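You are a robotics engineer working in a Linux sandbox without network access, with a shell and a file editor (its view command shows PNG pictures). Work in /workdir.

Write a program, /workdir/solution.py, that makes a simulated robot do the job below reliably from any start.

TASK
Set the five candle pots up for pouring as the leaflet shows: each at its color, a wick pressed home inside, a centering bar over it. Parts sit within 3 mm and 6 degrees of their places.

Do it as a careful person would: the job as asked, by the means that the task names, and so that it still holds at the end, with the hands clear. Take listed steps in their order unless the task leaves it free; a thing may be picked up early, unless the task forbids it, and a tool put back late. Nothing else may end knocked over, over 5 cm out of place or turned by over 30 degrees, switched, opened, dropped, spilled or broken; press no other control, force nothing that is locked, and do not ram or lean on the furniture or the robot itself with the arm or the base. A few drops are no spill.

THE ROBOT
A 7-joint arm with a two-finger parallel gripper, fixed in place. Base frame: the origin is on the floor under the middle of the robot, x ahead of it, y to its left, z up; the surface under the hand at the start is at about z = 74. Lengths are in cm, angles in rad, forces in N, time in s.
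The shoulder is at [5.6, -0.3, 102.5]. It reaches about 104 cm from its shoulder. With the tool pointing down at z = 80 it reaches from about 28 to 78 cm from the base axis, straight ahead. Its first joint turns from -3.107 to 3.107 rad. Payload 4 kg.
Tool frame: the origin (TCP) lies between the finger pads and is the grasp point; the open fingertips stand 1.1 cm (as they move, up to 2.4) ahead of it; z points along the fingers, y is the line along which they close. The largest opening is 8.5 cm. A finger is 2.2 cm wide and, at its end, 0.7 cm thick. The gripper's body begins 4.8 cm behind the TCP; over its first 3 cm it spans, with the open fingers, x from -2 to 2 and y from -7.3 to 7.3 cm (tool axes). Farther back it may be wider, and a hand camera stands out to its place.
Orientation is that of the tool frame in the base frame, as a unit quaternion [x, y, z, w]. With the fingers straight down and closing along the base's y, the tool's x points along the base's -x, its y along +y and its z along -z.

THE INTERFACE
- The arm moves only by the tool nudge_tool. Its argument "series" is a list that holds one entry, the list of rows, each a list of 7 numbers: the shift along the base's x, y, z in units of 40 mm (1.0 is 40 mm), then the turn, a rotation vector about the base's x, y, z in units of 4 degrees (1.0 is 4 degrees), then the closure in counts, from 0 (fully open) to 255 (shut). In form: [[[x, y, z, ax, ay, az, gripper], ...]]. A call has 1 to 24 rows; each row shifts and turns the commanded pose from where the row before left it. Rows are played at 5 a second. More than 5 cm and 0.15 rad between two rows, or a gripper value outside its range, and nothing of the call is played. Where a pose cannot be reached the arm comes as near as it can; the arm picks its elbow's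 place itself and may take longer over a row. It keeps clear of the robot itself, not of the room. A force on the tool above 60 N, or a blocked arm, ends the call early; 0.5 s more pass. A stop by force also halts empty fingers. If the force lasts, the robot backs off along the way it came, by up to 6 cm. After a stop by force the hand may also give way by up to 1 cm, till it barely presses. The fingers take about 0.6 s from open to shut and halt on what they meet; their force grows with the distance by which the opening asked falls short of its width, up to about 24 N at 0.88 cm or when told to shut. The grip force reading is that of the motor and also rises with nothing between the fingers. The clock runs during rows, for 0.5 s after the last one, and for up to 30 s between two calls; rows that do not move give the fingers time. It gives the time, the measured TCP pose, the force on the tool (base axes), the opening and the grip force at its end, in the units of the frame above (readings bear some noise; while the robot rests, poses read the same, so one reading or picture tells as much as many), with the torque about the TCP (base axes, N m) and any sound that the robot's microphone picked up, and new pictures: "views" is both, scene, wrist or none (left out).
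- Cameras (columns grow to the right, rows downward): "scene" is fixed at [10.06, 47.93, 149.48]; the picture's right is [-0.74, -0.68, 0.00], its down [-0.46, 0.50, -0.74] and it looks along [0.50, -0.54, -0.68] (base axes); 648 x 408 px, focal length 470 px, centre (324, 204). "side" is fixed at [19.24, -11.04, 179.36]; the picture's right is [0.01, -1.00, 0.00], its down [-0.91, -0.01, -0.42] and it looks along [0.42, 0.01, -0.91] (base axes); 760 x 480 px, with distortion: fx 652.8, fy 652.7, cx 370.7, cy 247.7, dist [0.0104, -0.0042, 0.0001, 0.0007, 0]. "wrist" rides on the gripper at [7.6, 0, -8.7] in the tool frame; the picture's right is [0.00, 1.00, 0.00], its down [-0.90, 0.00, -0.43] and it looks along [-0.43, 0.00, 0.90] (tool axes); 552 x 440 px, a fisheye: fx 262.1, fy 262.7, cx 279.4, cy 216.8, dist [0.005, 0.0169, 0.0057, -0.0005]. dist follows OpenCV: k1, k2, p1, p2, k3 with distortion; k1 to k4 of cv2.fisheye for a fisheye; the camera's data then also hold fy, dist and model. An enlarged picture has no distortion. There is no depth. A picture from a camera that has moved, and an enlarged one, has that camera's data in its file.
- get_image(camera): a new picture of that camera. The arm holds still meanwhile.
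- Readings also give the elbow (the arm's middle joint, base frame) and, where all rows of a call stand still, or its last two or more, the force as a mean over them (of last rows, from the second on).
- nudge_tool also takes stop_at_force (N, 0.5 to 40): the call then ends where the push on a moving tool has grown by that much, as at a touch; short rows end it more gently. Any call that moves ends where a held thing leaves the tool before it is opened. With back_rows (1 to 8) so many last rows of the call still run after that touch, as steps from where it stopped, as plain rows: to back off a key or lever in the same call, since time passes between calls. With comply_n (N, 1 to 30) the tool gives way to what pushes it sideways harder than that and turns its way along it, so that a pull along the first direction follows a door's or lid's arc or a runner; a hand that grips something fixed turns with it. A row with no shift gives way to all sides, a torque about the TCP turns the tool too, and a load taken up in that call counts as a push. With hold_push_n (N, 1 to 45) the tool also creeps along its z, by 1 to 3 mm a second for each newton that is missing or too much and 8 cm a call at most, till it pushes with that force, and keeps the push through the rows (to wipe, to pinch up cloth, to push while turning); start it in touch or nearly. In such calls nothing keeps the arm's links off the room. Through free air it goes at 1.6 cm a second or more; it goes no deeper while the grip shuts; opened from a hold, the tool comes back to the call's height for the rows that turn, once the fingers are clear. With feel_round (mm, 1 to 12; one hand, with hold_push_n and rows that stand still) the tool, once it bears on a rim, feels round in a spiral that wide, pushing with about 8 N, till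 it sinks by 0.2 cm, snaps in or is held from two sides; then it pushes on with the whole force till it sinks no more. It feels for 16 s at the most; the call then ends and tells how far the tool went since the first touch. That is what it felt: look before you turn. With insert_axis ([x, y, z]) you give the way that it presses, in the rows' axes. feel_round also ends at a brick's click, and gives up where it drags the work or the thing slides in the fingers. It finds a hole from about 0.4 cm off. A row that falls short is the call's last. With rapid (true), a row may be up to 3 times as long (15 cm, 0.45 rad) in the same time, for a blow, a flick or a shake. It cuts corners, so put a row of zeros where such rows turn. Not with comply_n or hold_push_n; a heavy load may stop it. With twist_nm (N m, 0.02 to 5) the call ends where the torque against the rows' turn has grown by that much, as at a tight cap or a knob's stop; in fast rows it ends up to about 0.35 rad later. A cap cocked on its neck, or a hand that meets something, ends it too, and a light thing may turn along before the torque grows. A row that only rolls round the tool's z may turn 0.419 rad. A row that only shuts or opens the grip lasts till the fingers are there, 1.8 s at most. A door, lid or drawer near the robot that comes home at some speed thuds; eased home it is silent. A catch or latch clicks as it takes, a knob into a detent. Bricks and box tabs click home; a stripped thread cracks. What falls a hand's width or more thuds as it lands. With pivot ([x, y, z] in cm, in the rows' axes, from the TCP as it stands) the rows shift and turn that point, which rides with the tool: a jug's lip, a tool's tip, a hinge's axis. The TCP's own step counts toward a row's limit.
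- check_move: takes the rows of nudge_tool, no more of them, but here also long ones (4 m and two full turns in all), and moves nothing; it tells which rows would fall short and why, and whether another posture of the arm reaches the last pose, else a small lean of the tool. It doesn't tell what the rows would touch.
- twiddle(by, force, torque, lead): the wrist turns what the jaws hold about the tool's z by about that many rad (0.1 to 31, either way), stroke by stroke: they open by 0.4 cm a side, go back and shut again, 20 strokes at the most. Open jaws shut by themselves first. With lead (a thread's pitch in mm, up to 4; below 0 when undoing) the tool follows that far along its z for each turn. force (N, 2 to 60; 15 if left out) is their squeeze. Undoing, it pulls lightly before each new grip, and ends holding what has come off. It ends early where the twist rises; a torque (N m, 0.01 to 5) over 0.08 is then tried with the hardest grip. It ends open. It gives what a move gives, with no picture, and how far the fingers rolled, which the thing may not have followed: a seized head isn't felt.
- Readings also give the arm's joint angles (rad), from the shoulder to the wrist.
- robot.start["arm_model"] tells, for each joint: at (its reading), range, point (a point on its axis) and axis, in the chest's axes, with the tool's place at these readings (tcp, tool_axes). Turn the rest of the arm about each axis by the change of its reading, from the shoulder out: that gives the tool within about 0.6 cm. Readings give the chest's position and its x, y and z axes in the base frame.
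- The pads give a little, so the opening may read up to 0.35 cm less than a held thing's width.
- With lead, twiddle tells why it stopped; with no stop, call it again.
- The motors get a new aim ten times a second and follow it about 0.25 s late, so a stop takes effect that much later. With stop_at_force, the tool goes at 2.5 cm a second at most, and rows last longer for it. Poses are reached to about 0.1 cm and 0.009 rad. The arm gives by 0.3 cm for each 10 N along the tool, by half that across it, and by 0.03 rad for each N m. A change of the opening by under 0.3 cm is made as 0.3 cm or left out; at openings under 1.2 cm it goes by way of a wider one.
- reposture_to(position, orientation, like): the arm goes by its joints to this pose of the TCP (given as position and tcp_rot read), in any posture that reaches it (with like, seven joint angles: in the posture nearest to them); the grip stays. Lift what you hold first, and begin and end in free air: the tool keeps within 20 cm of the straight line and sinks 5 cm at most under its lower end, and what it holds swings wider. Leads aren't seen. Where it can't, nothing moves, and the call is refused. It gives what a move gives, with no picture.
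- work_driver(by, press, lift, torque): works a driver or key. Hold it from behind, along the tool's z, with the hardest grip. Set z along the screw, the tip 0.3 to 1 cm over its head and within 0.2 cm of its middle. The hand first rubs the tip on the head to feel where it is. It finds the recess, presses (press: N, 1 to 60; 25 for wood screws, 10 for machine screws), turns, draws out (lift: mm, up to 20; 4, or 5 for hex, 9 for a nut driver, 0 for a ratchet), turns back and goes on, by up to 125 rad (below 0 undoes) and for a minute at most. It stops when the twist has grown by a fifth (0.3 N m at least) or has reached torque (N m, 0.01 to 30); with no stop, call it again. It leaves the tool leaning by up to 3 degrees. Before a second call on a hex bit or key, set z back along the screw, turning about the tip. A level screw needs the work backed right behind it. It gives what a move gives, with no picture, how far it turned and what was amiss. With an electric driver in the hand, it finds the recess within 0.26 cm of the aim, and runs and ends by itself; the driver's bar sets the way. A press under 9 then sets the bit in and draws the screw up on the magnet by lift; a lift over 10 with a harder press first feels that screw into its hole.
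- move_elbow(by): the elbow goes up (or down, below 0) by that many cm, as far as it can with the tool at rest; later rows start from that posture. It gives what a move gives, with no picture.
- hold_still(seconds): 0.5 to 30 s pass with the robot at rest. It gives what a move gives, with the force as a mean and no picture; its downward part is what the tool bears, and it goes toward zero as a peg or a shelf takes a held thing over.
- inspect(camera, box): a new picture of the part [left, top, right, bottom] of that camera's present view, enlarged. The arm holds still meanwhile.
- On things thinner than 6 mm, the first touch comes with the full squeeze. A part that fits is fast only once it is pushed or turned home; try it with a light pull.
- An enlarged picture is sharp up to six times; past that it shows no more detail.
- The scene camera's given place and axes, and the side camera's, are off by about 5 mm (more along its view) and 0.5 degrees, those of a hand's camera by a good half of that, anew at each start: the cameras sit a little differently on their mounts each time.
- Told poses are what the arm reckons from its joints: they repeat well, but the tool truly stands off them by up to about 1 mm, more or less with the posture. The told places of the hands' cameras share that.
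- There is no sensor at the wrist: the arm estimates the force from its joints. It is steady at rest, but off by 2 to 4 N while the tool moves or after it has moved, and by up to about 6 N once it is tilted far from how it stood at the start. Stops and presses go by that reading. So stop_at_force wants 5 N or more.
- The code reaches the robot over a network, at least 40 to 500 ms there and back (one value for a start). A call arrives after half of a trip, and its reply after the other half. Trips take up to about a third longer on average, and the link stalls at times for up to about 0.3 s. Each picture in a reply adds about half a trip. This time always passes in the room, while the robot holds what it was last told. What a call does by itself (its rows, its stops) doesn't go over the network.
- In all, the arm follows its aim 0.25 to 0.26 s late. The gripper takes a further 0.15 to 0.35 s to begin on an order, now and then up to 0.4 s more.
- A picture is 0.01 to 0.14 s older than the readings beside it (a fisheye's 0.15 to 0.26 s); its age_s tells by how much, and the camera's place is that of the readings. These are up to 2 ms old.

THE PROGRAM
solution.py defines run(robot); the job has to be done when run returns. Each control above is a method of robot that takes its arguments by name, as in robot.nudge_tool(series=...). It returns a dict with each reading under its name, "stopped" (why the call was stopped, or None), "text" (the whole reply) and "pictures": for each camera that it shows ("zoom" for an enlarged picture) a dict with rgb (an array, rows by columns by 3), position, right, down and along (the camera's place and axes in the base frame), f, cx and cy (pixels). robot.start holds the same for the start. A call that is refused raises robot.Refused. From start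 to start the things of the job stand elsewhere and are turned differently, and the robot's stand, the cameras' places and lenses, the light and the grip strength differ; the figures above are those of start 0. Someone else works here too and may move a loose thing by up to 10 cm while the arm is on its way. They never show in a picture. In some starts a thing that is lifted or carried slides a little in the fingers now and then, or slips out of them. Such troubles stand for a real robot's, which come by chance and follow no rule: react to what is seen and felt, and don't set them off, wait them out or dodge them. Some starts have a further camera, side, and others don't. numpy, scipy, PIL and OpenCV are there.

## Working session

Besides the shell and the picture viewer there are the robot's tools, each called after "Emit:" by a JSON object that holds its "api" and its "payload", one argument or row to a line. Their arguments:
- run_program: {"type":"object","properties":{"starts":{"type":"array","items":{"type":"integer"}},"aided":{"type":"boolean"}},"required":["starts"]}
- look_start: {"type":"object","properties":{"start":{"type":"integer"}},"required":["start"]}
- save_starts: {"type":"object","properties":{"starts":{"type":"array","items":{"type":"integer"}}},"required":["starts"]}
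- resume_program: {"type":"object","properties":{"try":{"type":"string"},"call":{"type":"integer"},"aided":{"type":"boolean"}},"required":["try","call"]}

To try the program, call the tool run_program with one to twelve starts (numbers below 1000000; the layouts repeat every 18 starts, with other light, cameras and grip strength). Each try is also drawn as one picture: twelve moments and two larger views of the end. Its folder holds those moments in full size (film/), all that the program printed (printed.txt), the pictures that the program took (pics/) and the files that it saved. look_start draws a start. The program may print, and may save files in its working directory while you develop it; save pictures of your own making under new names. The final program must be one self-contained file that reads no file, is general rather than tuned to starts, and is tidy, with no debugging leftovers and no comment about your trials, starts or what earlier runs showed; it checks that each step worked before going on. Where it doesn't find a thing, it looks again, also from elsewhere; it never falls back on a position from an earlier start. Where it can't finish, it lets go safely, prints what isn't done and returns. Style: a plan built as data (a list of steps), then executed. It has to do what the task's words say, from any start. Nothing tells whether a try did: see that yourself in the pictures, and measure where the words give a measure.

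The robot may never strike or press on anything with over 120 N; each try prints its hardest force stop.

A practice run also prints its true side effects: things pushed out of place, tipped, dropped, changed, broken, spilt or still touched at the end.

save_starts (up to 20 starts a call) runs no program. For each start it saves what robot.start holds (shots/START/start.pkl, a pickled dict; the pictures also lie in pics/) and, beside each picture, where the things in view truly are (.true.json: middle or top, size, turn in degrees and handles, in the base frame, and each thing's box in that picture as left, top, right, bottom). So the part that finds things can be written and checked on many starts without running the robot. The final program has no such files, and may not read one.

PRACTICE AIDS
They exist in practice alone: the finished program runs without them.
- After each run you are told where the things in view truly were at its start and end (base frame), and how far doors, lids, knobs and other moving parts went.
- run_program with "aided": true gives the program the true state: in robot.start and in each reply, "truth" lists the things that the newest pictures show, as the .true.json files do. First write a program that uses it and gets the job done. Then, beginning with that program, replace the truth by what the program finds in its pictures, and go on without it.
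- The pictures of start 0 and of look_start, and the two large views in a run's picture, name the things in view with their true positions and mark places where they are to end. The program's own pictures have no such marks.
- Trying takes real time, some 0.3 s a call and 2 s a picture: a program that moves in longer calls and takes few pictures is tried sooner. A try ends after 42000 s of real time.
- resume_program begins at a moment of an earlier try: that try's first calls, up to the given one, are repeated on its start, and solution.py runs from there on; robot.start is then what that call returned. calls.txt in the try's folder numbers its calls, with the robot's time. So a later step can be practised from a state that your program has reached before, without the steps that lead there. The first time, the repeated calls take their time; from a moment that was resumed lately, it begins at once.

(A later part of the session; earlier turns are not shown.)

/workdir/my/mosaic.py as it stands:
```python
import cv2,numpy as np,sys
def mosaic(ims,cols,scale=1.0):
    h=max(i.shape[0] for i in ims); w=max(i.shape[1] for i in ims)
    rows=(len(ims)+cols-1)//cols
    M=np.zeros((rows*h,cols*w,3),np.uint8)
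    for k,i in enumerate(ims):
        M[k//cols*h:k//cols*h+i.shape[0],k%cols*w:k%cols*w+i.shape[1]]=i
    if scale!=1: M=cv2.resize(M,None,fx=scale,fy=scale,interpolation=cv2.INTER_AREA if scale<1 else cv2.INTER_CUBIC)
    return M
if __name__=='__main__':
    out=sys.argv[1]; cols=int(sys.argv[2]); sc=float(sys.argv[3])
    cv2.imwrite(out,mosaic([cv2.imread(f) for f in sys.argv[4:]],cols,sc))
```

```bash
cd /workdir && cat src/p2_find.py
```

```text
# ---------------------------------------------------------------- the board, the wick stand and the leaflet

# The board's pose is the middle of its middle socket at the height of its top, with x pointing to its back.

def label_middle(index):
    return np.array([-LABEL_AHEAD, (index - 2) * SOCKET_PITCH, 0.0])


def label_edges(middle, side):
    long, short = middle + side * X * LABEL_WIDTH / 2, middle + side * Y * LABEL_LENGTH / 2
    return joined(segment(long - 2.2 * Y, long + 2.2 * Y, side * X, DARKER, 8),
                  segment(short - 0.45 * X, short + 0.45 * X, side * Y, DARKER, 5))


LABELS = joined(*(label_edges(label_middle(index), side) for index in range(5) for side in (-1, 1)))
ON_TABLE = (1.0, 1.0, 0, 0, 0, 0.1)


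def find_board(view):
    """The board, a dark strip with five differently coloured labels, and these colours; or None."""
    plan = view.plan(TABLE_Z + BOARD_TOP, 0.3)
    dark = np.where(plan.valid, plan.light < -0.4, 0.5)
    half = BOARD_HALF_LENGTH

    def score_at(yaw):
        return (1.5 * box_mean(dark, plan.step, yaw, (BOARD_FRONT, BOARD_BACK), (-half, half))
                - box_mean(dark, plan.step, yaw, (BOARD_FRONT - 1.5, BOARD_BACK + 1.5), (-half - 2, half + 2)))

    for _, guess in best_matches(plan, score_at, np.arange(-np.pi / 2, np.pi / 2, 0.04), 0.3, 2.5)[:3]:
        board, _ = fit_pose(view, LABELS, guess, ON_TABLE, (0.7, 0.5))
        colours = [view.colour(board.place(label_middle(index) + np.linspace(-2 * Y, 2 * Y, 7))) for index in range(5)]
        if set(colours) == COLOURS:
            return board, colours
    return None


def calibrate(views, board):
    """The board's pose and the camera's mount that explain the labels in all views, and the misfit left."""
    spread = np.array([1, 1, 0.05, 0.4, 0.4, 0.4, 0.01, 0.01, 0.01])

    def posed(numbers):
        return level(board.origin + [numbers[0], numbers[1], 0], board.yaw + numbers[2])

    def misfits(numbers):
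        return np.concatenate([misfit(view.remount(numbers[3:]), LABELS, posed(numbers), edges)[edges.found]
                               for view, edges in zip(views, found)])

    best = np.zeros(9)
    for reach in (1.2, 0.7, 0.4, 0.2, 0.12):
        found = [find_edges(view.remount(best[3:]), LABELS, posed(best), reach) for view in views]
        best = least_squares(lambda numbers: np.append(softened(misfits(numbers) * 4 / reach), numbers / spread),
                             best, x_scale=spread, max_nfev=20).x
    return posed(best), best[3:], float(np.median(np.abs(misfits(best))))


def find_leaflet(view):
    """The score and pose (the middle of the lower edge, x to the back) of the leaflet, in a list."""
    plan = view.plan(TABLE_Z, 0.4)
    white = (plan.warm < -0.25) & (plan.light > -0.3)
    paper = plan.valid * (white * 1.0 - ((np.abs(plan.warm) < 0.2) & (plan.light > -0.6)))
    half = LEAFLET_WIDTH / 2

    def score_at(yaw):
        return (box_mean(paper, plan.step, yaw, (0, 2.5), (-half, half))
                - box_mean(paper, plan.step, yaw, (-2, 2.5), (-half - 4, half + 4)))

    return [(score, pose) for score, pose in best_matches(plan, score_at, np.arange(-0.8, 0.8, 0.04), 0.8, 50)
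            if view.clear(pose.place([(-half - 1) * Y, (half + 1) * Y])).all()]


def beech(plan):
    """Where a plan shows bare wood, and how much redder than the table it is there, as the stand and bars are."""
    wooden = plan.valid & (np.abs(plan.warm - 0.08) < 0.25) & (plan.light > -0.65) & (np.abs(plan.red) < 0.25)
    return wooden, np.where(wooden, np.clip(plan.red, -0.06, 0.14), 0.02)


def find_stand(view):
    """The score and pose (the middle of the top, x along it) of the wick stand, in a list."""
    plan = view.plan(TABLE_Z + STAND_TOP, 0.4)
    _, red = beech(plan)
    long, wide = STAND_LENGTH / 2, STAND_WIDTH / 2

    def score_at(yaw):
        def mean(along, across):
            return box_mean(red, plan.step, yaw, along, across)

        return (np.minimum(mean((-long, long), (1.0, wide)) - mean((-long, long), (wide + 0.3, wide + 1.8)),
                           mean((-long, long), (-wide, -1.0)) - mean((-long, long), (-wide - 1.8, -wide - 0.3)))
                + 0.3 * np.minimum(mean((long - 1.5, long), (-wide, wide)) - mean((long, long + 2), (-wide, wide)),
                                   mean((-long, 1.5 - long), (-wide, wide)) - mean((-long - 2, -long), (-wide, wide))))

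    return [(score, pose) for score, pose in best_matches(plan, score_at, np.arange(0, np.pi, 0.06), 0.038, 50)
            if view.clear(pose.place([(-long - 1) * X, (long + 1) * X])).all()]


# ---------------------------------------------------------------- pots

# A pot's pose is the middle of its rim, with z pointing out of it.
POT_RIM = joined(circle(-0.08, POT_BORE, ANY, 48), circle(-0.08, POT_RADIUS, ANY, 48))


def pot_outline(view, pose):
    """The rim, the two sides, and the part of the foot that faces the camera."""
    eye = pose.local(view.camera.origin)
    facing = np.arccos(min(POT_RADIUS / apart(eye, UP), 1.0))
    if facing < 0.8:
        return POT_RIM
    foot = circle(0.08 - POT_HEIGHT, POT_RADIUS, ANY, 96)
    sides = [heading(bearing(eye) + side * facing) for side in (-1, 1)]
    return joined(POT_RIM, only(foot, foot.normals @ heading(bearing(eye)) > np.cos(facing)),
                  *(segment(POT_RADIUS * out - 3.0 * UP, POT_RADIUS * out - 5.8 * UP, out, ANY, 8) for out in sides))


def find_pots(view):
    """The score, pose and colour of each pot that stands on the table."""
    plan = view.plan(TABLE_Z + POT_HEIGHT, 0.2)
    light = cv2.GaussianBlur(plan.light, (0, 0), 0.5)
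    rise = ring(light, 2.62, plan.step) - ring(light, 2.1, plan.step)
    score = np.mean(rise / (np.abs(rise) + 0.1), axis=0) * plan.valid
    pots = []
    for index in peaks(score, 0.72, 15):
        pose = level(plan.points[index])
        rim = pose.place(circle_points(2.6))
        colour = view.colour(pose.place(circle_points(2.0)))
        if colour and view.clear(rim).all() and (colour != "cream" or view.colour(rim) == "cream"):
            pots.append((score[index], pose, colour))
    return pots


# ---------------------------------------------------------------- wicks

# A wick's pose is the middle of its tab's top, with z pointing along the wick.
TAB = circle(0.0, TAB_RADIUS, ANY, 48)


def find_tabs(view):
    """The score and pose of each wick in the stand, by its grey tab with wood round it."""
    plan = view.plan(TABLE_Z + STAND_FLOOR + TAB_TOP, 0.15)
    grey = np.clip(-plan.warm / 0.35, 0, 1) * plan.valid
    score = ring(grey, 0.65, plan.step, 12).mean(0) * ring(beech(plan)[0], 1.7, plan.step, 12).mean(0)
    score = cv2.GaussianBlur(score, (0, 0), 1.5)
    return [(score[index], level(plan.points[index])) for index in peaks(score, 0.68, 15)]


# ---------------------------------------------------------------- bars

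# A bar's pose is the middle of its top, with x pointing along it.
BAR_MOUTH = circle(0.0, BAR_HOLE, LIGHTER, 24)


def bar_outline(view, pose):
    """The hole, the edges of the top, and the lower edges of the faces that the camera sees."""
    eye = pose.local(view.camera.origin)
    parts = [BAR_MOUTH]
    for out, half, along, count in [(side * X, BAR_LENGTH / 2, 0.7 * Y, 8) for side in (-1, 1)] + [
            (side * Y, BAR_WIDTH / 2, 3.5 * X, 16) for side in (-1, 1)]:
        for drop in (0.0, BAR_HEIGHT - BAR_LUG)[:2 if eye @ out - half > 0.15 * eye[2] else 1]:
            middle = half * out - drop * UP
            parts.append(segment(middle - along, middle + along, out, ANY, count))
    return joined(*parts)


def find_bars(view):
    """The score and pose of each bar that lies on the table with its hole showing."""
    plan = view.plan(TABLE_Z + BAR_HEIGHT, 0.2)
    wooden, red = beech(plan)
    hole = ring(plan.light, 0.62, plan.step, 8).min(0) - cv2.GaussianBlur(plan.light, (0, 0), 0.7)
    bars = []
    for index in peaks(hole * plan.valid, 0.1, 5):
        scores = {yaw: bar_contrast(wooden, red, index, yaw, plan.step) for yaw in np.arange(0, np.pi, 0.04)}
        yaw = max(scores, key=scores.get)
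        if scores[yaw] > 0.02:
            guess = level(plan.points[index], yaw)
            pose, borne = fit_pose(view, bar_outline(view, guess), guess, ON_TABLE, (0.3, 0.15))
            bars.append((scores[yaw] * borne, pose))
    return bars


def bar_contrast(wooden, red, index, yaw, step):
    """How much redder than what lies round it a bar-shaped patch of bare wood is."""
    def mean(image, along, across):
        grid = np.mgrid[along[0]:along[1]:12j, across[0]:across[1]:5j].reshape(2, -1)
        at = np.array(index)[:, None] + turn(UP * yaw)[:2, :2] @ grid / step
        return ndimage.map_coordinates(image, at, float, order=1, mode="nearest").mean()

    halves = [((-3.6, -0.6), (-0.7, 0.7)), ((0.6, 3.6), (-0.7, 0.7))]
    if min(mean(wooden, *half) for half in halves) < 0.85:
        return 0.0
    return (min(mean(red, *half) for half in halves)
            - 0.6 * max(mean(red, (-3.6, 3.6), span) for span in ((-2.6, -1.5), (1.5, 2.6)))
            - 0.4 * max(mean(red, span, (-0.7, 0.7)) for span in ((-5.5, -4.4), (4.4, 5.5))))
```

```bash
cd /workdir && cat src/p3_arm.py
```

```text
# ---------------------------------------------------------------- the arm

SHOULDER, UPPER_ARM, FOREARM, WRIST_TO_TCP = np.array([6.0, 0.0, 102.5]), 42.08, 31.43, 30.95
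REACH, FULL_OPENING, PAD_HALF_WIDTH = 72.2, 8.53, 1.1


class Mishap(Exception):
    """Something did not go as it should; the step can be tried again."""


def hand(origin, yaw, tilt=0.0):
    """The tool pointing down with its camera towards yaw, the fingers then tilted that way; they close level."""
    return Pose(np.asarray(origin, float), turn(UP * yaw) @ turn(-Y * tilt) @ np.diag([1.0, -1.0, -1.0]))


def azimuth(point):
    return bearing(point - SHOULDER)


def twist(tool):
    """How far the camera's side of the hand is turned from facing away from the robot."""
    return wrap(tool.yaw - azimuth(tool.origin))


def wrist(tool):
    return tool.place(-WRIST_TO_TCP * UP) - SHOULDER


def reachable(tool):
    return 30.0 < np.linalg.norm(wrist(tool)) < REACH


def posture(tool):
    """The joint angles, elbow up, for a tool that points down."""
    reach = wrist(tool)
    elbow = np.arccos((reach @ reach - UPPER_ARM ** 2 - FOREARM ** 2) / (2 * UPPER_ARM * FOREARM))
    lift = (np.arctan2(np.hypot(*reach[:2]), reach[2])
            - np.arctan2(FOREARM * np.sin(elbow), UPPER_ARM + FOREARM * np.cos(elbow)))
    return [float(angle) for angle in (bearing(reach), lift, 0, elbow, 0, np.pi - lift - elbow, twist(tool))]


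def fingertips(opening):
    """How far the fingertips stand ahead of the TCP."""
    return np.sqrt(5.7 ** 2 - (opening / 2 - 0.62) ** 2) - 3.33


def between(start, end, stride, eased=False):
    """Poses along the straight way to `end`, at most a stride apart; the wrist turns within its range."""
    swing = twist(end) + azimuth(end.origin) - twist(start) - azimuth(start.origin)
    rest = rotation_vector(turn(-UP * swing) @ end.axes @ start.axes.T)
    shift = end.origin - start.origin
    count = max(np.linalg.norm(shift) / stride, (abs(swing) + np.linalg.norm(rest)) / 0.13, 1e-3)
    shares = np.linspace(0, 1, int(np.ceil(count * (1.5 if eased else 1.0))) + 1)[1:]
    return [Pose(start.origin + share * shift, turn(UP * swing * share) @ turn(rest * share) @ start.axes)
            for share in (shares ** 2 * (3 - 2 * shares) if eased else shares)]


class Arm:
    """The robot's controls, with the pose that it was last told (`aim`) and the camera's calibration."""

    def __init__(self, robot):
        self.robot, self.reading = robot, robot.start
        self.aim, self.opening, self.heard = self.tool, FULL_OPENING, ""
        self.lens = robot.start["pictures"]["wrist"]
        self.camera = self.tool.inverse @ told_camera(self.lens)
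        self.mount = np.zeros(6)

    @property
    def tool(self):
        return Pose(np.array(self.reading["position"], float), Rotation.from_quat(self.reading["tcp_rot"]).as_matrix())

    @property
    def width(self):
        return self.reading["width"]

    def take_posture(self, tool):
        self.reading = self.robot.reposture_to(position=tool.origin.tolist(), like=posture(tool),
                                               orientation=Rotation.from_matrix(tool.axes).as_quat().tolist())
        self.aim = self.tool if self.reading["stopped"] else tool

    def play(self, poses, **options):
        """Plays a row for each pose; gives the reason if the robot stopped short."""
        closure = float(np.clip(255 * (1 - self.opening / FULL_OPENING), 0, 255))
        for first in range(0, len(poses), 24):
            rows = []
            for pose in poses[first:first + 24]:
                rows.append([*((pose.origin - self.aim.origin) / 4).tolist(),
                             *(np.degrees(rotation_vector(pose.axes @ self.aim.axes.T)) / 4).tolist(), closure])
                self.aim = pose
            self.reading = self.robot.nudge_tool(series=[rows], **options)
            self.heard += str(self.reading.get("heard") or "")
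            if self.reading["stopped"]:
                return self.reading["stopped"]
        return None

    def move(self, *waypoints, stride=4.0):
        """Moves through free air."""
        poses = [self.aim]
        for waypoint in waypoints:
            poses += between(poses[-1], waypoint, stride, eased=True)
        stopped = self.play(poses[1:] + poses[-1:])
        if stopped or np.linalg.norm(self.tool.origin - self.aim.origin) > 0.5:
            self.aim = self.tool
            raise Mishap(stopped or "the arm fell short")

    def lower(self, z, stride, force):
        """Goes straight down to z, or until the tool meets that much force; tells whether it did."""
        stopped = self.play(between(self.aim, self.aim.at_height(z), stride), stop_at_force=force)
        if stopped:
            self.aim = self.aim.at_height(self.tool.origin[2])
            if "force" not in stopped:
                raise Mishap(stopped)
        return bool(stopped)

    def align(self, point, target):
        """Shifts the tool until a point that rides with it is at the target, as exactly as the arm can."""
        for _ in range(3):
            error = target - self.tool.place(point)
            if np.abs(error[:2]).max() < 0.045 and abs(error[2]) < 0.1:
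                return
            self.move(self.aim.moved(error), stride=1.0)

    def grip(self, opening):
        self.opening = opening
        self.play([self.aim] * 2)

    def view(self):
        return View(self.robot.get_image(camera="wrist")["pictures"]["wrist"], self.mount)

    def zoom(self, points):
        """An enlarged picture that holds the points."""
        uv = pixels(self.lens, (self.tool @ self.camera).local(points))
        size = np.array(self.lens["rgb"].shape[1::-1])
        middle, half = (uv.min(0) + uv.max(0)) / 2, np.maximum(np.ptp(uv, axis=0) / 2 + 14, 42)
        box = np.concatenate([np.maximum(middle - half, 0), np.minimum(middle + half, size)])
        return View(self.robot.inspect(camera="wrist", box=box.tolist())["pictures"]["zoom"], self.mount)


# ---------------------------------------------------------------- the parts and the room

class Solid(namedtuple("Solid", "pose low high round", defaults=[False])):
    """A box between two corners in a pose's axes, or the cylinder round its z axis."""

    def distance(self, points):
        local = self.pose.local(points)
        gaps = np.maximum(self.low - local, local - self.high)
        if self.round:
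            gaps[..., :2] = np.hypot(local[..., :1], local[..., 1:2]) - self.high[0]
            gaps[..., 1] = np.minimum(gaps[..., 1], 0)
        return np.linalg.norm(np.maximum(gaps, 0), axis=-1) + np.minimum(gaps.max(-1), 0)

    def skin(self, spacing=1.2):
        """Points all over its surface."""
        ticks = [np.linspace(a, b, int(np.ceil((b - a) / spacing)) + 1) for a, b in zip(self.low, self.high)]
        points = np.stack(np.meshgrid(*ticks), -1).reshape(-1, 3)
        points = points[((points == self.low) | (points == self.high)).any(1)]
        if self.round:
            points[:, :2] = unit(points[:, :2]) * np.abs(points[:, :2]).max(1, keepdims=True)
        return self.pose.place(points)


def hand_skin(opening):
    """Points all over the fingers, the palm, the camera and the wrist, in the tool's axes."""
    tip, inner = fingertips(opening), opening / 2
    half = [((-PAD_HALF_WIDTH, inner, tip - 3.8), (PAD_HALF_WIDTH, inner + 0.75, tip), 0.8),
            ((-0.9, inner + 0.7, tip - 4.5), (0.9, inner + 1.7, tip - 1.2), 1.0),
            ((-2.0, inner, -5.0), (2.0, inner + 3.2, min(tip - 4.3, -3.4)), 1.4),
            ((-2.0, 0.0, -8.0), (2.0, max(inner + 3.2, 6.5), -4.8), 1.6),
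            ((-6.0, 0.0, -13.0), (10.5, 2.2, -7.8), 1.8),
            ((-4.6, 0.0, -22.0), (4.6, 4.8, -8.0), 2.5)]
    points = np.concatenate([Solid(level(np.zeros(3)), low, high).skin(spacing) for low, high, spacing in half])
    return np.concatenate([points, points * [1, -1, 1]])


# A way to take a part: how unwelcome it is, the tool's pose, the opening to come with, and the width held.
Grip = namedtuple("Grip", "cost tool opening width")


@dataclass(eq=False)
class Part:
    """A pot, wick or bar. A wick or bar that is in its place has the colour of its pot."""
    pose: Pose
    colour: str = None
    placed: bool = False


class Pot(Part):
    name, look_from, lift = "pot", 13.0, 9.0
    outline = staticmethod(pot_outline)

    def solid(self):
        return Solid(self.pose, (-POT_RADIUS, -POT_RADIUS, -POT_HEIGHT), (POT_RADIUS, POT_RADIUS, 0.0), True)

    def grips(self):
        tcp = self.pose.origin - 1.2 * UP
        return [Grip(tilt + 0.25 * abs(side), hand(tcp, azimuth(tcp) + side, tilt), 7.2, 2 * POT_RADIUS)
                for side in np.arange(-1.5, 1.6, 0.25) for tilt in np.arange(0, 1.0, 0.08)]


class Wick(Part):
    name, look_from, lift = "wick", 15.0, 7.5

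    @staticmethod
    def outline(view, pose):
        return TAB

    def solid(self):
        return Solid(self.pose, (-TAB_RADIUS, -TAB_RADIUS, -TAB_TOP), (TAB_RADIUS, TAB_RADIUS, WICK_LENGTH - TAB_TOP), True)

    def grips(self):
        tcp = self.pose.place((WICK_LENGTH - TAB_TOP - 0.3) * UP)
        return [Grip(tilt + 0.1 * abs(side), hand(tcp, azimuth(tcp) + side, tilt), 2.5, 2 * WICK_RADIUS)
                for side in np.arange(-1.5, 1.6, 0.25) for tilt in np.arange(0, 0.8, 0.04)]


class Bar(Part):
    name, look_from, lift = "bar", 11.0, 6.0
    outline = staticmethod(bar_outline)

    def solid(self):
        return Solid(self.pose, (-BAR_LENGTH / 2, -BAR_WIDTH / 2, -BAR_HEIGHT), (BAR_LENGTH / 2, BAR_WIDTH / 2, 0.0))

    def grips(self):
        """Across it, in the middle or beside it; else by its ends, which only serves to bring it nearer."""
        ways = [(0.0, 0.0, 0.0, 3.6, BAR_WIDTH), (0.3, 0.0, 0.0, 2.7, BAR_WIDTH), (0.5, 0.0, 1.2, 2.7, BAR_WIDTH),
                (0.5, 0.0, -1.2, 2.7, BAR_WIDTH), (0.75, np.pi / 2, 0.0, FULL_OPENING, BAR_LENGTH)]
        grips = []
        for cost, swing, along, opening, width in ways:
            for yaw in (self.pose.yaw + swing, self.pose.yaw + swing + np.pi):
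                for tilt in np.arange(0, 0.95, 0.08):
                    lowest = fingertips(width) * np.cos(tilt) + PAD_HALF_WIDTH * np.sin(tilt)
                    pads = self.pose.place([along, 0, BAR_LUG + 0.1 - BAR_HEIGHT + lowest])
                    tool = hand(pads - heading(yaw) * (fingertips(width) - 0.5) * np.sin(tilt) * 0.6, yaw, tilt)
                    if abs(twist(tool)) < 2.0:
                        grips.append(Grip(cost + tilt + 0.1 * abs(twist(tool)), tool, opening, width))
        return grips


class Room:
    """What is known to stand on the table."""

    def __init__(self, board, colours):
        self.board, self.colours = board, colours
        self.stand = self.leaflet = None
        self.parts = []

    def socket(self, colour):
        """The pose that the pot of a colour is to have."""
        rim = SOCKET_FLOOR + POT_HEIGHT - BOARD_TOP
        return self.board @ level([0.0, (self.colours.index(colour) - 2) * SOCKET_PITCH, rim])

    def loose(self, kind, colour=None):
        return [part for part in self.parts if isinstance(part, kind) and not part.placed and colour in (None, part.colour)]

    def placed(self, kind, colour):
        return next((part for part in self.parts if isinstance(part, kind) and part.placed and part.colour == colour), None)

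    def fixtures(self):
        solids = [Solid(self.board, (BOARD_FRONT, -BOARD_HALF_LENGTH, -BOARD_TOP), (BOARD_BACK, BOARD_HALF_LENGTH, 0.0))]
        if self.leaflet:
            half = LEAFLET_WIDTH / 2
            solids += [Solid(self.leaflet @ Pose(np.zeros(3), turn(Y * LEAFLET_LEAN)), (-0.3, -half, 0), (1.5, half, LEAFLET_LENGTH)),
                       Solid(self.leaflet, (0.0, -half, 0.0), (LEAFLET_FOOT, half, 0.5))]
        return solids

    def solids(self, but=None):
        solids = self.fixtures() + [part.solid() for part in self.parts if part is not but]
        if self.stand:
            solids.append(Solid(self.stand, (-STAND_LENGTH / 2, -STAND_WIDTH / 2, -STAND_TOP), (STAND_LENGTH / 2, STAND_WIDTH / 2, 0.0)))
        return solids

    def clearance(self, skin, poses, but=None):
        """How near points that ride with the tool come to anything, over these poses."""
        points = np.concatenate([pose.place(skin) for pose in poses])
        solids = self.solids(but)
        return min(solid.distance(points).min() for solid in solids)

    def hidden(self, view, pose):
        """Whether what seems to be a loose part is really on or behind something fixed or finished."""
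        sight = np.linspace(pose.origin, view.camera.origin, 60)
        solids = self.fixtures() + [part.solid() for part in self.parts if part.placed]
        return min(solid.distance(sight).min() for solid in solids) < 0.1

    def update(self, view):
        """Takes in what a picture shows; gives the loose parts that it does."""
        for _, self.leaflet in find_leaflet(view)[:1]:
            pass
        for _, self.stand in find_stand(view)[:1]:
            pass
        found = ([Pot(pose, colour) for _, pose, colour in find_pots(view) if not self.placed(Pot, colour)]
                 + [Wick(pose) for _, pose in find_tabs(view)] + [Bar(pose) for _, pose in find_bars(view)])
        seen = []
        for new in found:
            if self.hidden(view, new.pose):
                continue
            old = next((part for part in self.loose(type(new), new.colour)
                        if new.colour or apart(part.pose.origin, new.pose.origin) < 2.0), None)
            if old is None:
                self.parts.append(old := new)
            if old not in seen:
                old.pose = new.pose
                seen.append(old)
        return seen
```

```bash
cd /workdir && cat src/p4_job.py; cat my/build.sh; cat my/debug_tail.py; cat my/lg.sh
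```

```text
# ---------------------------------------------------------------- the job

SAFE_Z = TABLE_Z + 15.5
SURVEY = [(0.0, 48, 0.0), (0.6, 48, 0.0), (0.6, 66, 0.35), (0.0, 66, 0.35), (-0.6, 66, 0.35), (-0.6, 48, 0.0)]
IN_HAND = (0.6, 0.25, 0.6, 0.01, 0.12, 0.015)


def lookout(angle, distance, tilt):
    return hand(at_height(SHOULDER + distance * heading(angle), TABLE_Z + 31), angle, tilt)


class Job:
    def __init__(self, robot):
        self.arm = Arm(robot)
        self.room = None
        self.load = self.held = self.grip = None

    # ---- looking

    def survey(self):
        self.arm.opening = FULL_OPENING
        views = []
        for place in SURVEY:
            self.arm.move(lookout(*place))
            views.append(self.arm.view())
        return views

    def get_bearings(self):
        """Finds the board, calibrates the camera on its labels, and maps the table."""
        self.arm.take_posture(lookout(*SURVEY[0]))
        views = self.survey()
        found = next(filter(None, map(find_board, views)), None)
        if not found:
            raise Mishap("the board is not in sight")
        board, colours = found
        close = []
        for y, height, swing, tilt in [(-12, 14, 0, 0), (0, 14, 0, 0), (12, 14, 0, 0), (4, 18, -1.3, 0), (-4, 18, 1.3, 0), (0, 14, 0, 0.5)]:
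            self.arm.move(hand(board.place([-3.0, y, height]), board.yaw + swing, tilt))
            near = np.abs(LABELS.points[:, 1] - y) < 12
            close.append(self.arm.zoom(board.place(LABELS.points[near])))
        board, self.arm.mount, error = calibrate(close, board)
        if error > 0.06:
            raise Mishap("the labels do not fit the pictures")
        self.room = Room(board, colours)
        for view in views:
            self.room.update(view.remount(self.arm.mount))

    def search(self):
        """Maps the loose parts anew."""
        self.arm.opening = FULL_OPENING
        self.travel(lookout(*SURVEY[0]))
        self.room.parts = [part for part in self.room.parts if part.placed]
        for view in self.survey():
            self.room.update(view)

    def measure(self, part, spread, reach, view=None, frame=np.eye(3)):
        """Corrects the pose of a part from a close picture; tells whether it is there."""
        view = view or self.arm.zoom(part.solid().skin())
        pose, borne = fit_pose(view, part.outline(view, part.pose), part.pose, spread, (reach, reach / 2, 0.12, 0.06), frame)
        if borne > 0.5:
            part.pose = pose
        return borne > 0.5

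    # ---- moving

    def travel(self, goal):
        """Goes to a pose on the lowest and shortest way that passes everything."""
        arm, room = self.arm, self.room
        start, skin, margin = arm.aim, hand_skin(max(arm.opening, arm.width)), 2.0
        lowest = max(min(start.origin[2], goal.origin[2]), SAFE_Z)
        if self.load:
            skin = np.concatenate([skin, (self.held @ self.load.pose.inverse).place(self.load.solid().skin())])
            lowest, margin = max(start.origin[2], goal.origin[2]), 1.0
        middle = between(start, goal, 1e3)
        middle = middle[len(middle) // 2].moved(0)
        half = (start.origin + goal.origin) / 2
        across = heading(bearing(goal.origin - start.origin) + np.pi / 2)
        for z in lowest + np.array([0, 2, 4, 6, 9, 12, 16]):
            for detour in (0, 6, -6, 12, -12, 18, -18):
                way = [start.at_height(max(z, start.origin[2]))]
                if detour:
                    way.append(Pose(at_height(half + detour * across, z), middle.axes))
                way.append(goal.at_height(max(z, goal.origin[2])))
                poses = way[:1] + [pose for a, b in zip(way, way[1:]) for pose in between(a, b, 1.5)]
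                if all(map(reachable, poses)) and room.clearance(skin, poses, self.load) > margin:
                    arm.move(*way, goal, stride=3.0 if self.load else 4.5)
                    return
        raise Mishap("there is no clear way")

    # ---- taking and putting down

    def choose_grip(self, parts):
        """The part and grip that cost least and have room; failing that, those with the most room."""
        options = sorted(((grip, part) for part in parts for grip in part.grips()
                          if reachable(grip.tool) and reachable(grip.tool.moved(part.lift * UP))
                          and reachable(grip.tool.at_height(TABLE_Z + part.look_from))), key=lambda option: option[0].cost)
        best, most = None, 0.15
        for grip, part in options[:150]:
            room = self.room.clearance(hand_skin(grip.opening), [grip.tool.moved(z * UP) for z in (0, 2, 4, 7)], part)
            if room > 0.8:
                return part, grip
            if room > most + 0.05:
                best, most = (part, grip), room
        if best is None:
            raise Mishap("there is no room for the fingers")
        return best

    def take(self, kind, colour=None, choose=list):
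        """Finds a loose part, looks at it from close by, and closes the fingers on it."""
        arm, room = self.arm, self.room
        searched = False
        for _ in range(8):
            if not room.loose(kind, colour):
                if searched:
                    break
                self.search()
                searched = True
                continue
            part, planned = self.choose_grip(choose(room.loose(kind, colour)))
            arm.opening = FULL_OPENING
            self.travel(planned.tool.at_height(TABLE_Z + part.look_from))
            view = arm.view()
            if part not in room.update(view):
                room.parts.remove(part)
                continue
            self.measure(part, ON_TABLE if kind is Bar else (0.5, 0.5, 0, 0, 0, 0), 0.4, view)
            _, grip = self.choose_grip([part])
            if apart(grip.tool.origin, planned.tool.origin) > 2.0:
                continue
            arm.opening = grip.opening
            arm.move(grip.tool.at_height(arm.aim.origin[2]))
            if arm.lower(grip.tool.origin[2], 0.5, 8) and arm.tool.origin[2] > grip.tool.origin[2] + 0.3:
                raise Mishap(f"the fingers met something above the {part.name}")
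            arm.grip(0.0)
            if not grip.width - 0.4 < arm.width < grip.width + 0.25:
                raise Mishap(f"the fingers did not close on the {part.name}")
            part.pose = level(part.pose.origin, self.upright_yaw(part, arm.tool))
            self.rest_z = part.pose.origin[2]
            self.load, self.held, self.grip = part, arm.tool.inverse @ part.pose, grip
            return part
        raise Mishap(f"no {kind.name} is in sight")

    @staticmethod
    def upright_yaw(part, tool):
        return tool.yaw + np.pi / 2 * round(wrap(part.pose.yaw - tool.yaw, np.pi) / (np.pi / 2)) * isinstance(part, Bar)

    def tool_for(self, pose):
        return pose @ self.held.inverse

    def check_load(self):
        """Measures how the part lies in the fingers now; gives the picture."""
        arm, part = self.arm, self.load
        part.pose = arm.tool @ self.held
        points = part.pose.place(part.outline(self.arm_view_stub(), part.pose).points)
        view = arm.zoom(points)
        if not self.measure(part, IN_HAND, 0.6, view, arm.tool.axes):
            raise Mishap(f"the {part.name} is not where it should be in the fingers")
        self.held = arm.tool.inverse @ part.pose
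        return view

    def arm_view_stub(self):
        return namedtuple("Stub", "camera")(self.arm.tool @ self.arm.camera)

    def hover(self, pose, point):
        """Holds the part at a pose, exactly so for one point of it."""
        self.arm.move(self.tool_for(pose), stride=1.5)
        self.arm.align(self.held.place(point), pose.place(point))

    def sink(self, target, beyond, stride, force):
        """Lowers the part onto the target; gives how far above it the part is when it stops."""
        arm = self.arm

        def above():
            return (arm.tool @ self.held).origin[2] - target.origin[2]

        arm.lower(arm.aim.origin[2] - above() - beyond, stride, force)
        return above()

    def let_go(self, rise):
        arm, part = self.arm, self.load
        part.pose = arm.tool @ self.held
        arm.grip(min(self.grip.width + 1.1, FULL_OPENING))
        self.load = None
        arm.move(arm.aim.moved(rise * UP), stride=2.0)

    # ---- the steps

    def seat_pot(self, colour):
        arm, target = self.arm, self.room.socket(colour)
        pot = self.take(Pot, colour)
        arm.move(arm.aim.moved(3.2 * UP), stride=1.5)
        self.travel(self.tool_for(target.moved(2.5 * UP)))
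        for _ in range(4):
            self.check_load()
            self.hover(target.moved(1.6 * UP), -POT_HEIGHT * UP)
            if self.sink(target, 0.25, 0.2, 6) < 0.5:
                break
            arm.move(self.tool_for(target.moved(2.5 * UP)), stride=1.5)
        else:
            raise Mishap("the pot does not go into its socket")
        self.let_go(7.0)
        pot.pose = target
        if not self.measure(pot, (0.5, 0.5, 0, 0, 0, 0), 0.4) or apart(pot.pose.origin, target.origin) > 0.3:
            raise Mishap("the pot does not sit in its socket")
        pot.placed = True

    def press_wick(self, colour):
        arm, pot = self.arm, self.room.placed(Pot, colour)
        wick = self.take(Wick, choose=lambda wicks: [min(wicks, key=lambda w: self.room.board.local(w.pose.origin)[1])])
        home = level([0, 0, POT_FLOOR + TAB_TOP - POT_HEIGHT])
        arm.move(arm.aim.moved(2.0 * UP), stride=1.0)
        self.travel(self.tool_for((pot.pose @ home).moved(7.0 * UP)))
        self.check_load()
        target = pot.pose @ home
        self.hover(target.moved(7.0 * UP), np.zeros(3))
        self.hover(target.moved(0.6 * UP), np.zeros(3))
        arm.heard = ""
        self.sink(target, 0.55, 0.08, 25)
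        snapped = "snap" in arm.heard
        self.let_go(5.0)
        wick.pose = target
        if not snapped:
            self.press_from_above(target)
        wick.colour, wick.placed = colour, True
        self.measure(pot, (0.3, 0.3, 0, 0, 0, 0), 0.3)

    def press_from_above(self, target):
        arm = self.arm
        tip = target.place((WICK_LENGTH - TAB_TOP) * UP)
        arm.grip(0.0)
        finger = np.array([0.0, 0.35, fingertips(0.0)])
        arm.move(hand(tip + UP, target.yaw) @ level(-finger))
        arm.lower(arm.aim.origin[2] - 2.3, 0.1, 30)
        arm.move(arm.aim.moved(4.0 * UP))
        if "snap" not in arm.heard:
            raise Mishap("the wick did not snap home")

    def lay_bar(self, colour):
        arm, pot = self.arm, self.room.placed(Pot, colour)
        target = pot.pose.moved((BAR_HEIGHT - BAR_LUG) * UP)
        bar = self.take(Bar)
        if self.grip.width == BAR_LENGTH:
            self.set_aside()
            bar = self.take(Bar, choose=lambda bars: [bar] if bar in bars else bars)
        arm.move(arm.aim.moved(3.2 * UP), stride=1.5)
        over = target.moved(5.5 * UP)
        self.travel(self.tool_for(over))
        for _ in range(4):
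            self.check_load()
            self.hover(target.moved(4.6 * UP), -BAR_HEIGHT * UP)
            if self.sink(target, 0.25, 0.25, 6) < 0.2:
                break
            arm.move(self.tool_for(over), stride=1.5)
        else:
            raise Mishap("the bar does not go over the wick")
        self.let_go(7.0)
        if not self.measure(bar, ON_TABLE, 0.4) or apart(bar.pose.origin, target.origin) > 0.25:
            raise Mishap("the bar does not sit on its pot")
        bar.colour, bar.placed = colour, True

    def set_aside(self):
        """Puts the part in the fingers down on a free spot of the table near the robot."""
        arm, part = self.arm, self.load
        height = -part.solid().low[2]
        spots = [level(at_height(SHOULDER + distance * heading(angle), TABLE_Z + height), angle + wrap(part.pose.yaw - arm.tool.yaw))
                 for angle in np.arange(-0.8, 0.81, 0.1) for distance in (42, 48, 54, 60)]
        spots = [spot for spot in spots if spot.origin[0] > 42 and self.room.clearance(np.zeros((1, 3)), [spot], part) > 8.0]
        if not spots:
            raise Mishap("there is no free spot")
        spot = min(spots, key=lambda spot: apart(spot.origin, arm.aim.origin))
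        arm.move(arm.aim.moved(3.2 * UP), stride=1.5)
        self.travel(self.tool_for(spot.moved(2.0 * UP)))
        self.sink(spot, 0.3, 0.2, 6)
        self.let_go(5.0)

    def recover(self):
        """Gets the hand empty and clear after a mishap."""
        arm = self.arm
        arm.play([arm.aim] * 3)
        if self.load and arm.width < self.grip.width - 0.25:
            self.load.pose = level(at_height(self.load.pose.origin, self.rest_z), self.load.pose.yaw)
            self.load = None
        if self.load:
            self.set_aside()
        arm.grip(min(arm.width + 0.8, FULL_OPENING))
        arm.move(arm.aim.at_height(max(arm.aim.origin[2], TABLE_Z + 13)), stride=2.0)


Step = namedtuple("Step", "what action colour")


def make_plan(room):
    def distance(colour):
        return min((apart(pot.pose.origin, SHOULDER) for pot in room.loose(Pot, colour)), default=np.inf)

    return ([Step("pot in its socket", Job.seat_pot, colour) for colour in sorted(room.colours, key=distance)]
            + [Step("wick pressed home", Job.press_wick, colour) for colour in room.colours]
            + [Step("bar over the wick", Job.lay_bar, colour) for colour in room.colours[::-1]])


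def run(robot):
    job = Job(robot)
    job.get_bearings()
    for step in make_plan(job.room):
        for _ in range(3):
            try:
                step.action(job, step.colour)
                break
            except Mishap as mishap:
                job.recover()
        else:
            print(f"Not done: {step.colour} {step.what}")
            return
    job.travel(lookout(*SURVEY[0]))
#!/bin/sh
cd /workdir
cat src/p*.py > solution.py
[ "$1" = final ] || cat my/debug_tail.py >> solution.py
python -c "import ast;ast.parse(open('/workdir/solution.py').read())" && wc -l solution.py


# ======== debug appendix (never part of the final program)
import pickle as _pk, time as _t, traceback as _tb
_LOG=[]; _TXT=open('log.txt','w'); _ST={}
np.set_printoptions(precision=2,suppress=True,linewidth=200)
def _say(*a): print(*a,file=_TXT,flush=True)
class _Spy:
    def __init__(s,r): s.r=r; s.start=r.start; s.Refused=r.Refused; s.n=0; s.last=r.start
    def __getattr__(s,name):
        f=getattr(s.r,name)
        def g(**kw):
            s.n+=1
            try: r=f(**kw)
            except Exception as e: _say(s.n,name,'REFUSED',e); raise
            if name in('get_image','inspect'):
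                p=r['pictures']['zoom' if name=='inspect' else 'wrist']; _ST['truth']=r.get('truth')
                _LOG.append(dict(tag=_ST.get('tag',''),n=s.n,pic=dict(p,rgb=cv2.imencode('.jpg',p['rgb'],[1,97])[1]),read={k:v for k,v in s.last.items() if k not in('pictures','truth','text')},truth=r.get('truth'),mount=_ST['job'].arm.mount.copy(),fits=[]))
                _say(s.n,name,'pic',len(_LOG)-1)
            else:
                s.last=r
                _say(s.n,name[:5],len(kw.get('series',[[]])[0]),{k:v for k,v in kw.items() if k in('stop_at_force','hold_push_n')} or '','t%.0f'%r['time_s'],r['position'],'F',r['force'],'w',r['width'],r.get('heard') or '',(r['stopped'] or '')[:150])
            return r
        return g
_fit=fit_pose
def fit_pose(view,outline,guess,spread,reaches,frame=np.eye(3)):
    p,b=_fit(view,outline,guess,spread,reaches,frame)
    if len(reaches)>3:
        for e in _LOG[::-1][:1]: e['fits'].append((tuple(outline),p.origin,p.axes,b))
        tr=''
        if _ST.get('truth'):
            k={48:'tabbed'}.get(len(outline.points),'pot' if len(outline.points)>=96 and np.abs(outline.points[:,:2]).max()<3 else 'bar')
            c=[t for t in _ST['truth'] if k in t['name']]
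            if c: t=min(c,key=lambda t:apart(t['centre'],p.origin)); tr=('truth',t['name'],t['centre'],t['tilt'],t['yaw'])
        _say('   fit',p.origin,'d',(p.origin-guess.origin)@frame,'rot',np.degrees(rotation_vector(p.axes@guess.axes.T))@frame,'borne %.2f'%b,*tr)
    return p,b
_cal=calibrate
def calibrate(v,b):
    r=_cal(v,b); _say('   calib',r[0].origin,'%.4f'%r[0].yaw,r[1][:3],np.degrees(r[1][3:]),'%.3f'%r[2]); return r
def _wrap(name,top):
    f=getattr(Job,name)
    def g(self,*a,**k):
        _ST['job']=self
        if top: _ST['tag']=name+' '+' '.join(x for x in a if isinstance(x,str))
        _say('==' if top else '  -',name,*[x for x in a if isinstance(x,(str,float))])
        try: r=f(self,*a,**k)
        except Mishap as e:
            _say('!! MISHAP in',name,e)
            if top: print('MISHAP',_ST['tag'],'call',self.arm.robot.n,str(e)[:110])
            raise
        if name=='choose_grip': _say('     ',r[0].name,r[0].pose.origin,'cost %.2f twist %.2f lean %.2f open'%(r[1].cost,twist(r[1].tool),np.pi-r[1].tool.lean),r[1].opening)
        if name=='sink': _say('      above %.2f'%r)
        return r
    setattr(Job,name,g)
for _n in ('get_bearings','seat_pot','press_wick','lay_bar'): _wrap(_n,True)
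for _n in ('search','choose_grip','sink','press_from_above','set_aside','recover'):
    if hasattr(Job,_n): _wrap(_n,False)
_run=run
def run(robot):
    spy=_Spy(robot); t=_t.process_time()
    try: _run(spy)
    except Exception: _tb.print_exc(file=_TXT); print(_tb.format_exc()[-600:])
    finally:
        _say('cpu %.0f'%(_t.process_time()-t)); _pk.dump(_LOG,open('log2.pkl','wb'))
#!/bin/sh
# usage: lg.sh RUN FROMCALL TOCALL
awk -v a=$2 -v b=$3 '{ if ($1 ~ /^[0-9]+$/) n=$1; if (n+0>=a && n+0<=b) print }' /workdir/runs/$1/log.txt | sed 's/stopped in row/STOP/; s/; the commanded.*//; s/the force on the tool changed by as much as was asked/force/; s/{.stop_at_force.: \([0-9]*\)}/saf\1/; s/ candle pot//; s/centering //; s/tabbed //' | cut -c1-170
```

```bash
cd /workdir; cat my/data.py; ls runs/011_start1 runs/011_start1/film; cat runs/011_start1/printed.txt
```

```text
import sys,glob,pickle,cv2,json,numpy as np
sys.path.insert(0,'/workdir/my')
from mosaic import mosaic
def load_src(parts=None):
    ns={'__name__':'sol'}
    import types
    m=types.ModuleType('sol'); sys.modules['sol']=m
    for f in sorted(glob.glob('/workdir/src/p*.py')):
        exec(compile(open(f).read(),f,'exec'),m.__dict__)
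    return m
def survey(s): return pickle.load(open(glob.glob(f'/workdir/runs/00[89]_start{s}')[0]+'/log.pkl','rb'))
def layout(s):
    T={}
    for c in ('scene','side','wrist'):
        for t in json.load(open(f'/workdir/shots/{s%18}/pics/000_{c}.true.json'))['things']:
            T[(t['name'],tuple(t['centre']))]=t
    return list(T.values())
np.set_printoptions(precision=3,suppress=True,linewidth=170)
def overlay(m,v,items,scale=1.0,tag=''):
    im=cv2.resize(v.rgb[...,::-1].astype(np.uint8),None,fx=scale,fy=scale,interpolation=cv2.INTER_CUBIC)
    for o,p in items:
        e=m.find_edges(v,o,p,0.06); ok=e.found&(abs(m.misfit(v,o,p,e))<np.maximum(0.04,1/e.scale))
        for (a,b),k in zip(v.project(p.place(o.points))*scale,ok):
            if abs(a)<9999 and abs(b)<9999: cv2.circle(im,(int((a-.5)*16),int((b-.5)*16)),18,(0,255,0) if k else (255,0,255),-1,cv2.LINE_AA,4)
    cv2.putText(im,tag,(5,22),0,0.6,(0,0,255),2)
    return im
runs/011_start1:
calls.txt
film
film.png
log.txt
log2.pkl
pics
printed.txt
solution.py

runs/011_start1/film:
00_0s.png
01_28s.png
02_48s.png
03_85s.png
04_112s.png
05_143s.png
06_169s.png
07_211s.png
08_266s.png
09_330s.png
10_391s.png
11_477s.png
MISHAP lay_bar blue call 256 there is no clear way
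MISHAP lay_bar blue call 259 there is no clear way
MISHAP lay_bar blue call 262 there is no clear way
Not done: blue bar over the wick
```

```bash
cd /workdir && grep -n "==\|MISHAP" runs/011_start1/log.txt | head -60; my/lg.sh 011_start1 85 135
```

```text
1:== get_bearings
29:== seat_pot teal
55:== seat_pot yellow
81:== seat_pot blue
106:== seat_pot cream
131:== seat_pot red
157:== press_wick blue
187:== press_wick yellow
214:== press_wick teal
240:== press_wick cream
268:== press_wick red
297:== lay_bar red
322:== lay_bar cream
348:== lay_bar teal
373:== lay_bar yellow
399:== lay_bar blue
402:!! MISHAP in lay_bar there is no clear way
407:== lay_bar blue
410:!! MISHAP in lay_bar there is no clear way
415:== lay_bar blue
418:!! MISHAP in lay_bar there is no clear way
85 nudge 9 saf6 t169 [59.76, 15.41, 79.76] F [0.0, 2.0, 4.6] w 5.57  
      above -0.04
86 nudge 2  t170 [59.77, 15.4, 79.55] F [-0.6, 2.2, 0.7] w 6.67  
87 nudge 7  t172 [59.75, 15.4, 86.62] F [-0.1, 2.5, 1.0] w 6.67  
88 inspect pic 23
   fit [59.74 15.32 81.  ] d [ 0.09 -0.    0.  ] rot [0. 0. 0.] borne 0.94 truth cream [59.7, 15.4, 77.9] 0 -82.0
== seat_pot red
  - choose_grip
      pot [74.74 43.18 80.2 ] cost 0.40 twist 0.00 lean 0.40 open 7.2
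89 nudge 14  t176 [74.7, 43.23, 86.97] F [0.8, 1.8, -1.5] w 8.51  
90 get_image pic 24
   fit [74.63 43.25 80.2 ] d [-0.11  0.1   0.  ] rot [0. 0. 0.] borne 0.48 truth red [74.6, 43.2, 77.1] 0 -84.0
  - choose_grip
      pot [74.74 43.15 80.2 ] cost 0.40 twist 0.00 lean 0.40 open 7.2
91 nudge 2  t178 [74.73, 43.25, 86.98] F [1.1, 2.4, -1.2] w 7.25  
92 nudge 16 saf8 t182 [74.78, 43.23, 79.0] F [0.8, -0.1, 0.8] w 7.25  
93 nudge 2  t184 [74.77, 43.26, 79.01] F [0.5, -1.0, 0.1] w 5.59  
94 nudge 5  t186 [74.77, 43.26, 82.22] F [0.3, 2.1, -1.4] w 5.59  
95 nudge 16  t190 [59.79, 23.89, 82.3] F [0.4, 1.9, -1.3] w 5.59  
96 inspect pic 25
   fit [59.72 23.83 83.49] d [ 0.   -0.02 -0.  ] rot [0.01 1.32 0.01] borne 0.96 truth red [59.7, 23.9, 80.4] 0 -116.0
97 nudge 2  t191 [59.74, 23.86, 81.43] F [-0.8, 1.4, -1.0] w 5.59  
98 nudge 2  t192 [59.74, 23.85, 81.38] F [-0.8, 1.5, -0.9] w 5.59  
99 nudge 2  t193 [59.7, 23.7, 81.39] F [-0.3, 1.7, -1.1] w 5.59  
100 nudge 2  t194 [59.67, 23.79, 81.43] F [-0.9, 1.2, -1.2] w 5.59  
  - sink 0.25 0.2
101 nudge 10 saf6 t196 [59.76, 23.83, 79.82] F [-1.2, 1.5, 4.3] w 5.59  
      above 0.01
102 nudge 2  t198 [59.76, 23.83, 79.83] F [0.2, 2.2, 1.0] w 6.72  
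103 nudge 7  t200 [59.7, 23.82, 86.62] F [-0.1, 2.3, -0.9] w 6.72  
104 inspect pic 26
   fit [59.59 23.74 81.  ] d [-0.06  0.02  0.  ] rot [0. 0. 0.] borne 0.99 truth red [59.6, 23.8, 77.9] 0 -116.0
== press_wick blue
  - choose_grip
      wick [72.76 -9.61 74.95] cost 0.00 twist 0.00 lean 0.00 open 2.5
105 nudge 15  t204 [72.76, -9.53, 89.04] F [0.2, 2.2, 0.3] w 8.51  
106 get_image pic 27
   fit [72.82 -9.67 74.95] d [0.11 0.02 0.  ] rot [0. 0. 0.] borne 1.00 truth wick [72.8, -9.6, 79.5] 0 -94.0
  - choose_grip
      wick [72.82 -9.67 74.95] cost 0.00 twist 0.00 lean 0.00 open 2.5
107 nudge 2  t206 [72.87, -9.63, 88.98] F [0.3, 1.0, 0.8] w 2.53  
108 nudge 10 saf8 t209 [72.84, -9.59, 83.98] F [0.0, 1.0, 0.9] w 2.53  
109 nudge 2  t210 [72.84, -9.59, 83.99] F [-0.1, 1.0, 1.0] w 0.32  
110 nudge 4  t211 [72.86, -9.56, 86.04] F [0.3, 0.7, -1.4] w 0.32  
111 nudge 12  t214 [59.77, -9.75, 91.54] F [-0.5, 0.6, 1.3] w 0.32  
112 inspect pic 28
   fit [59.9  -9.84 82.7 ] d [ 0.1   0.01 -0.2 ] rot [ 0.01 -0.29  0.  ] borne 0.96 truth wick [59.8, -9.8, 87.1] 0 -86.0
113 nudge 2  t216 [59.63, -9.72, 91.32] F [-0.2, 0.9, 1.5] w 0.32  
114 nudge 2  t216 [59.7, -9.78, 91.22] F [0.7, 2.2, 1.3] w 0.32  
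115 nudge 2  t217 [59.61, -9.87, 91.34] F [0.9, 1.3, 1.2] w 0.32  
116 nudge 2  t218 [59.55, -9.77, 91.35] F [1.5, 0.3, 0.4] w 0.32  
117 nudge 8  t220 [59.61, -9.75, 84.86] F [0.5, 1.1, 0.4] w 0.32  
118 nudge 2  t222 [59.62, -9.75, 84.89] F [0.5, 1.1, 0.5] w 0.32  
119 nudge 2  t222 [59.67, -9.82, 84.87] F [0.5, 0.5, -0.1] w 0.32  
120 nudge 2  t223 [59.68, -9.82, 84.88] F [0.5, 0.5, -0.1] w 0.32  
  - sink 0.55 0.08
121 nudge 15 saf25 t227 [59.65, -9.82, 84.48] F [-3.3, 2.0, 10.9] w 0.32 snap 
      above 0.19
122 nudge 2  t229 [59.62, -9.82, 84.49] F [-1.4, 0.6, 0.2] w 1.4  
123 nudge 5  t230 [59.64, -9.84, 88.75] F [0.4, 1.4, 0.0] w 1.4  
124 inspect pic 29
   fit [59.65 -9.89 81.  ] d [-0.1 -0.   0. ] rot [0. 0. 0.] borne 0.85 truth blue [59.6, -9.8, 77.9] 0 79.0
== press_wick yellow
  - choose_grip
      wick [73.16 -4.44 74.95] cost 0.00 twist 0.00 lean 0.00 open 2.5
125 nudge 8  t233 [73.19, -4.36, 88.96] F [0.5, 1.1, 0.1] w 8.49  
126 get_image pic 30
   fit [73.19 -4.51 74.95] d [ 0.07 -0.08  0.  ] rot [0. 0. 0.] borne 1.00 truth wick [73.2, -4.4, 79.5] 0 -94.0
  - choose_grip
      wick [73.19 -4.51 74.95] cost 0.00 twist 0.00 lean 0.00 open 2.5
127 nudge 2  t235 [73.24, -4.44, 88.94] F [0.6, 1.4, 0.9] w 2.53  
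128 nudge 10 saf8 t237 [73.2, -4.44, 83.91] F [-0.7, 0.0, 0.9] w 2.53  
129 nudge 2  t238 [73.2, -4.44, 83.92] F [-0.7, 0.0, 0.8] w 0.32  
130 nudge 4  t240 [73.19, -4.45, 85.98] F [0.6, 0.0, 0.9] w 0.32  
131 nudge 12  t243 [59.69, -1.25, 91.32] F [0.0, 2.0, -0.6] w 0.32  
132 inspect pic 31
   fit [59.75 -1.35 82.54] d [ 0.05  0.03 -0.19] rot [ 0.04 -0.43  0.  ] borne 0.96 truth wick [59.7, -1.3, 87.0] 0 -90.0
133 nudge 2  t244 [59.6, -1.27, 91.13] F [0.5, 0.4, 0.2] w 0.32  
134 nudge 8  t246 [59.54, -1.23, 84.8] F [-0.3, 1.0, 0.0] w 0.32  
135 nudge 2  t247 [59.6, -1.32, 84.78] F [-0.3, 1.2, -0.7] w 0.32  
```

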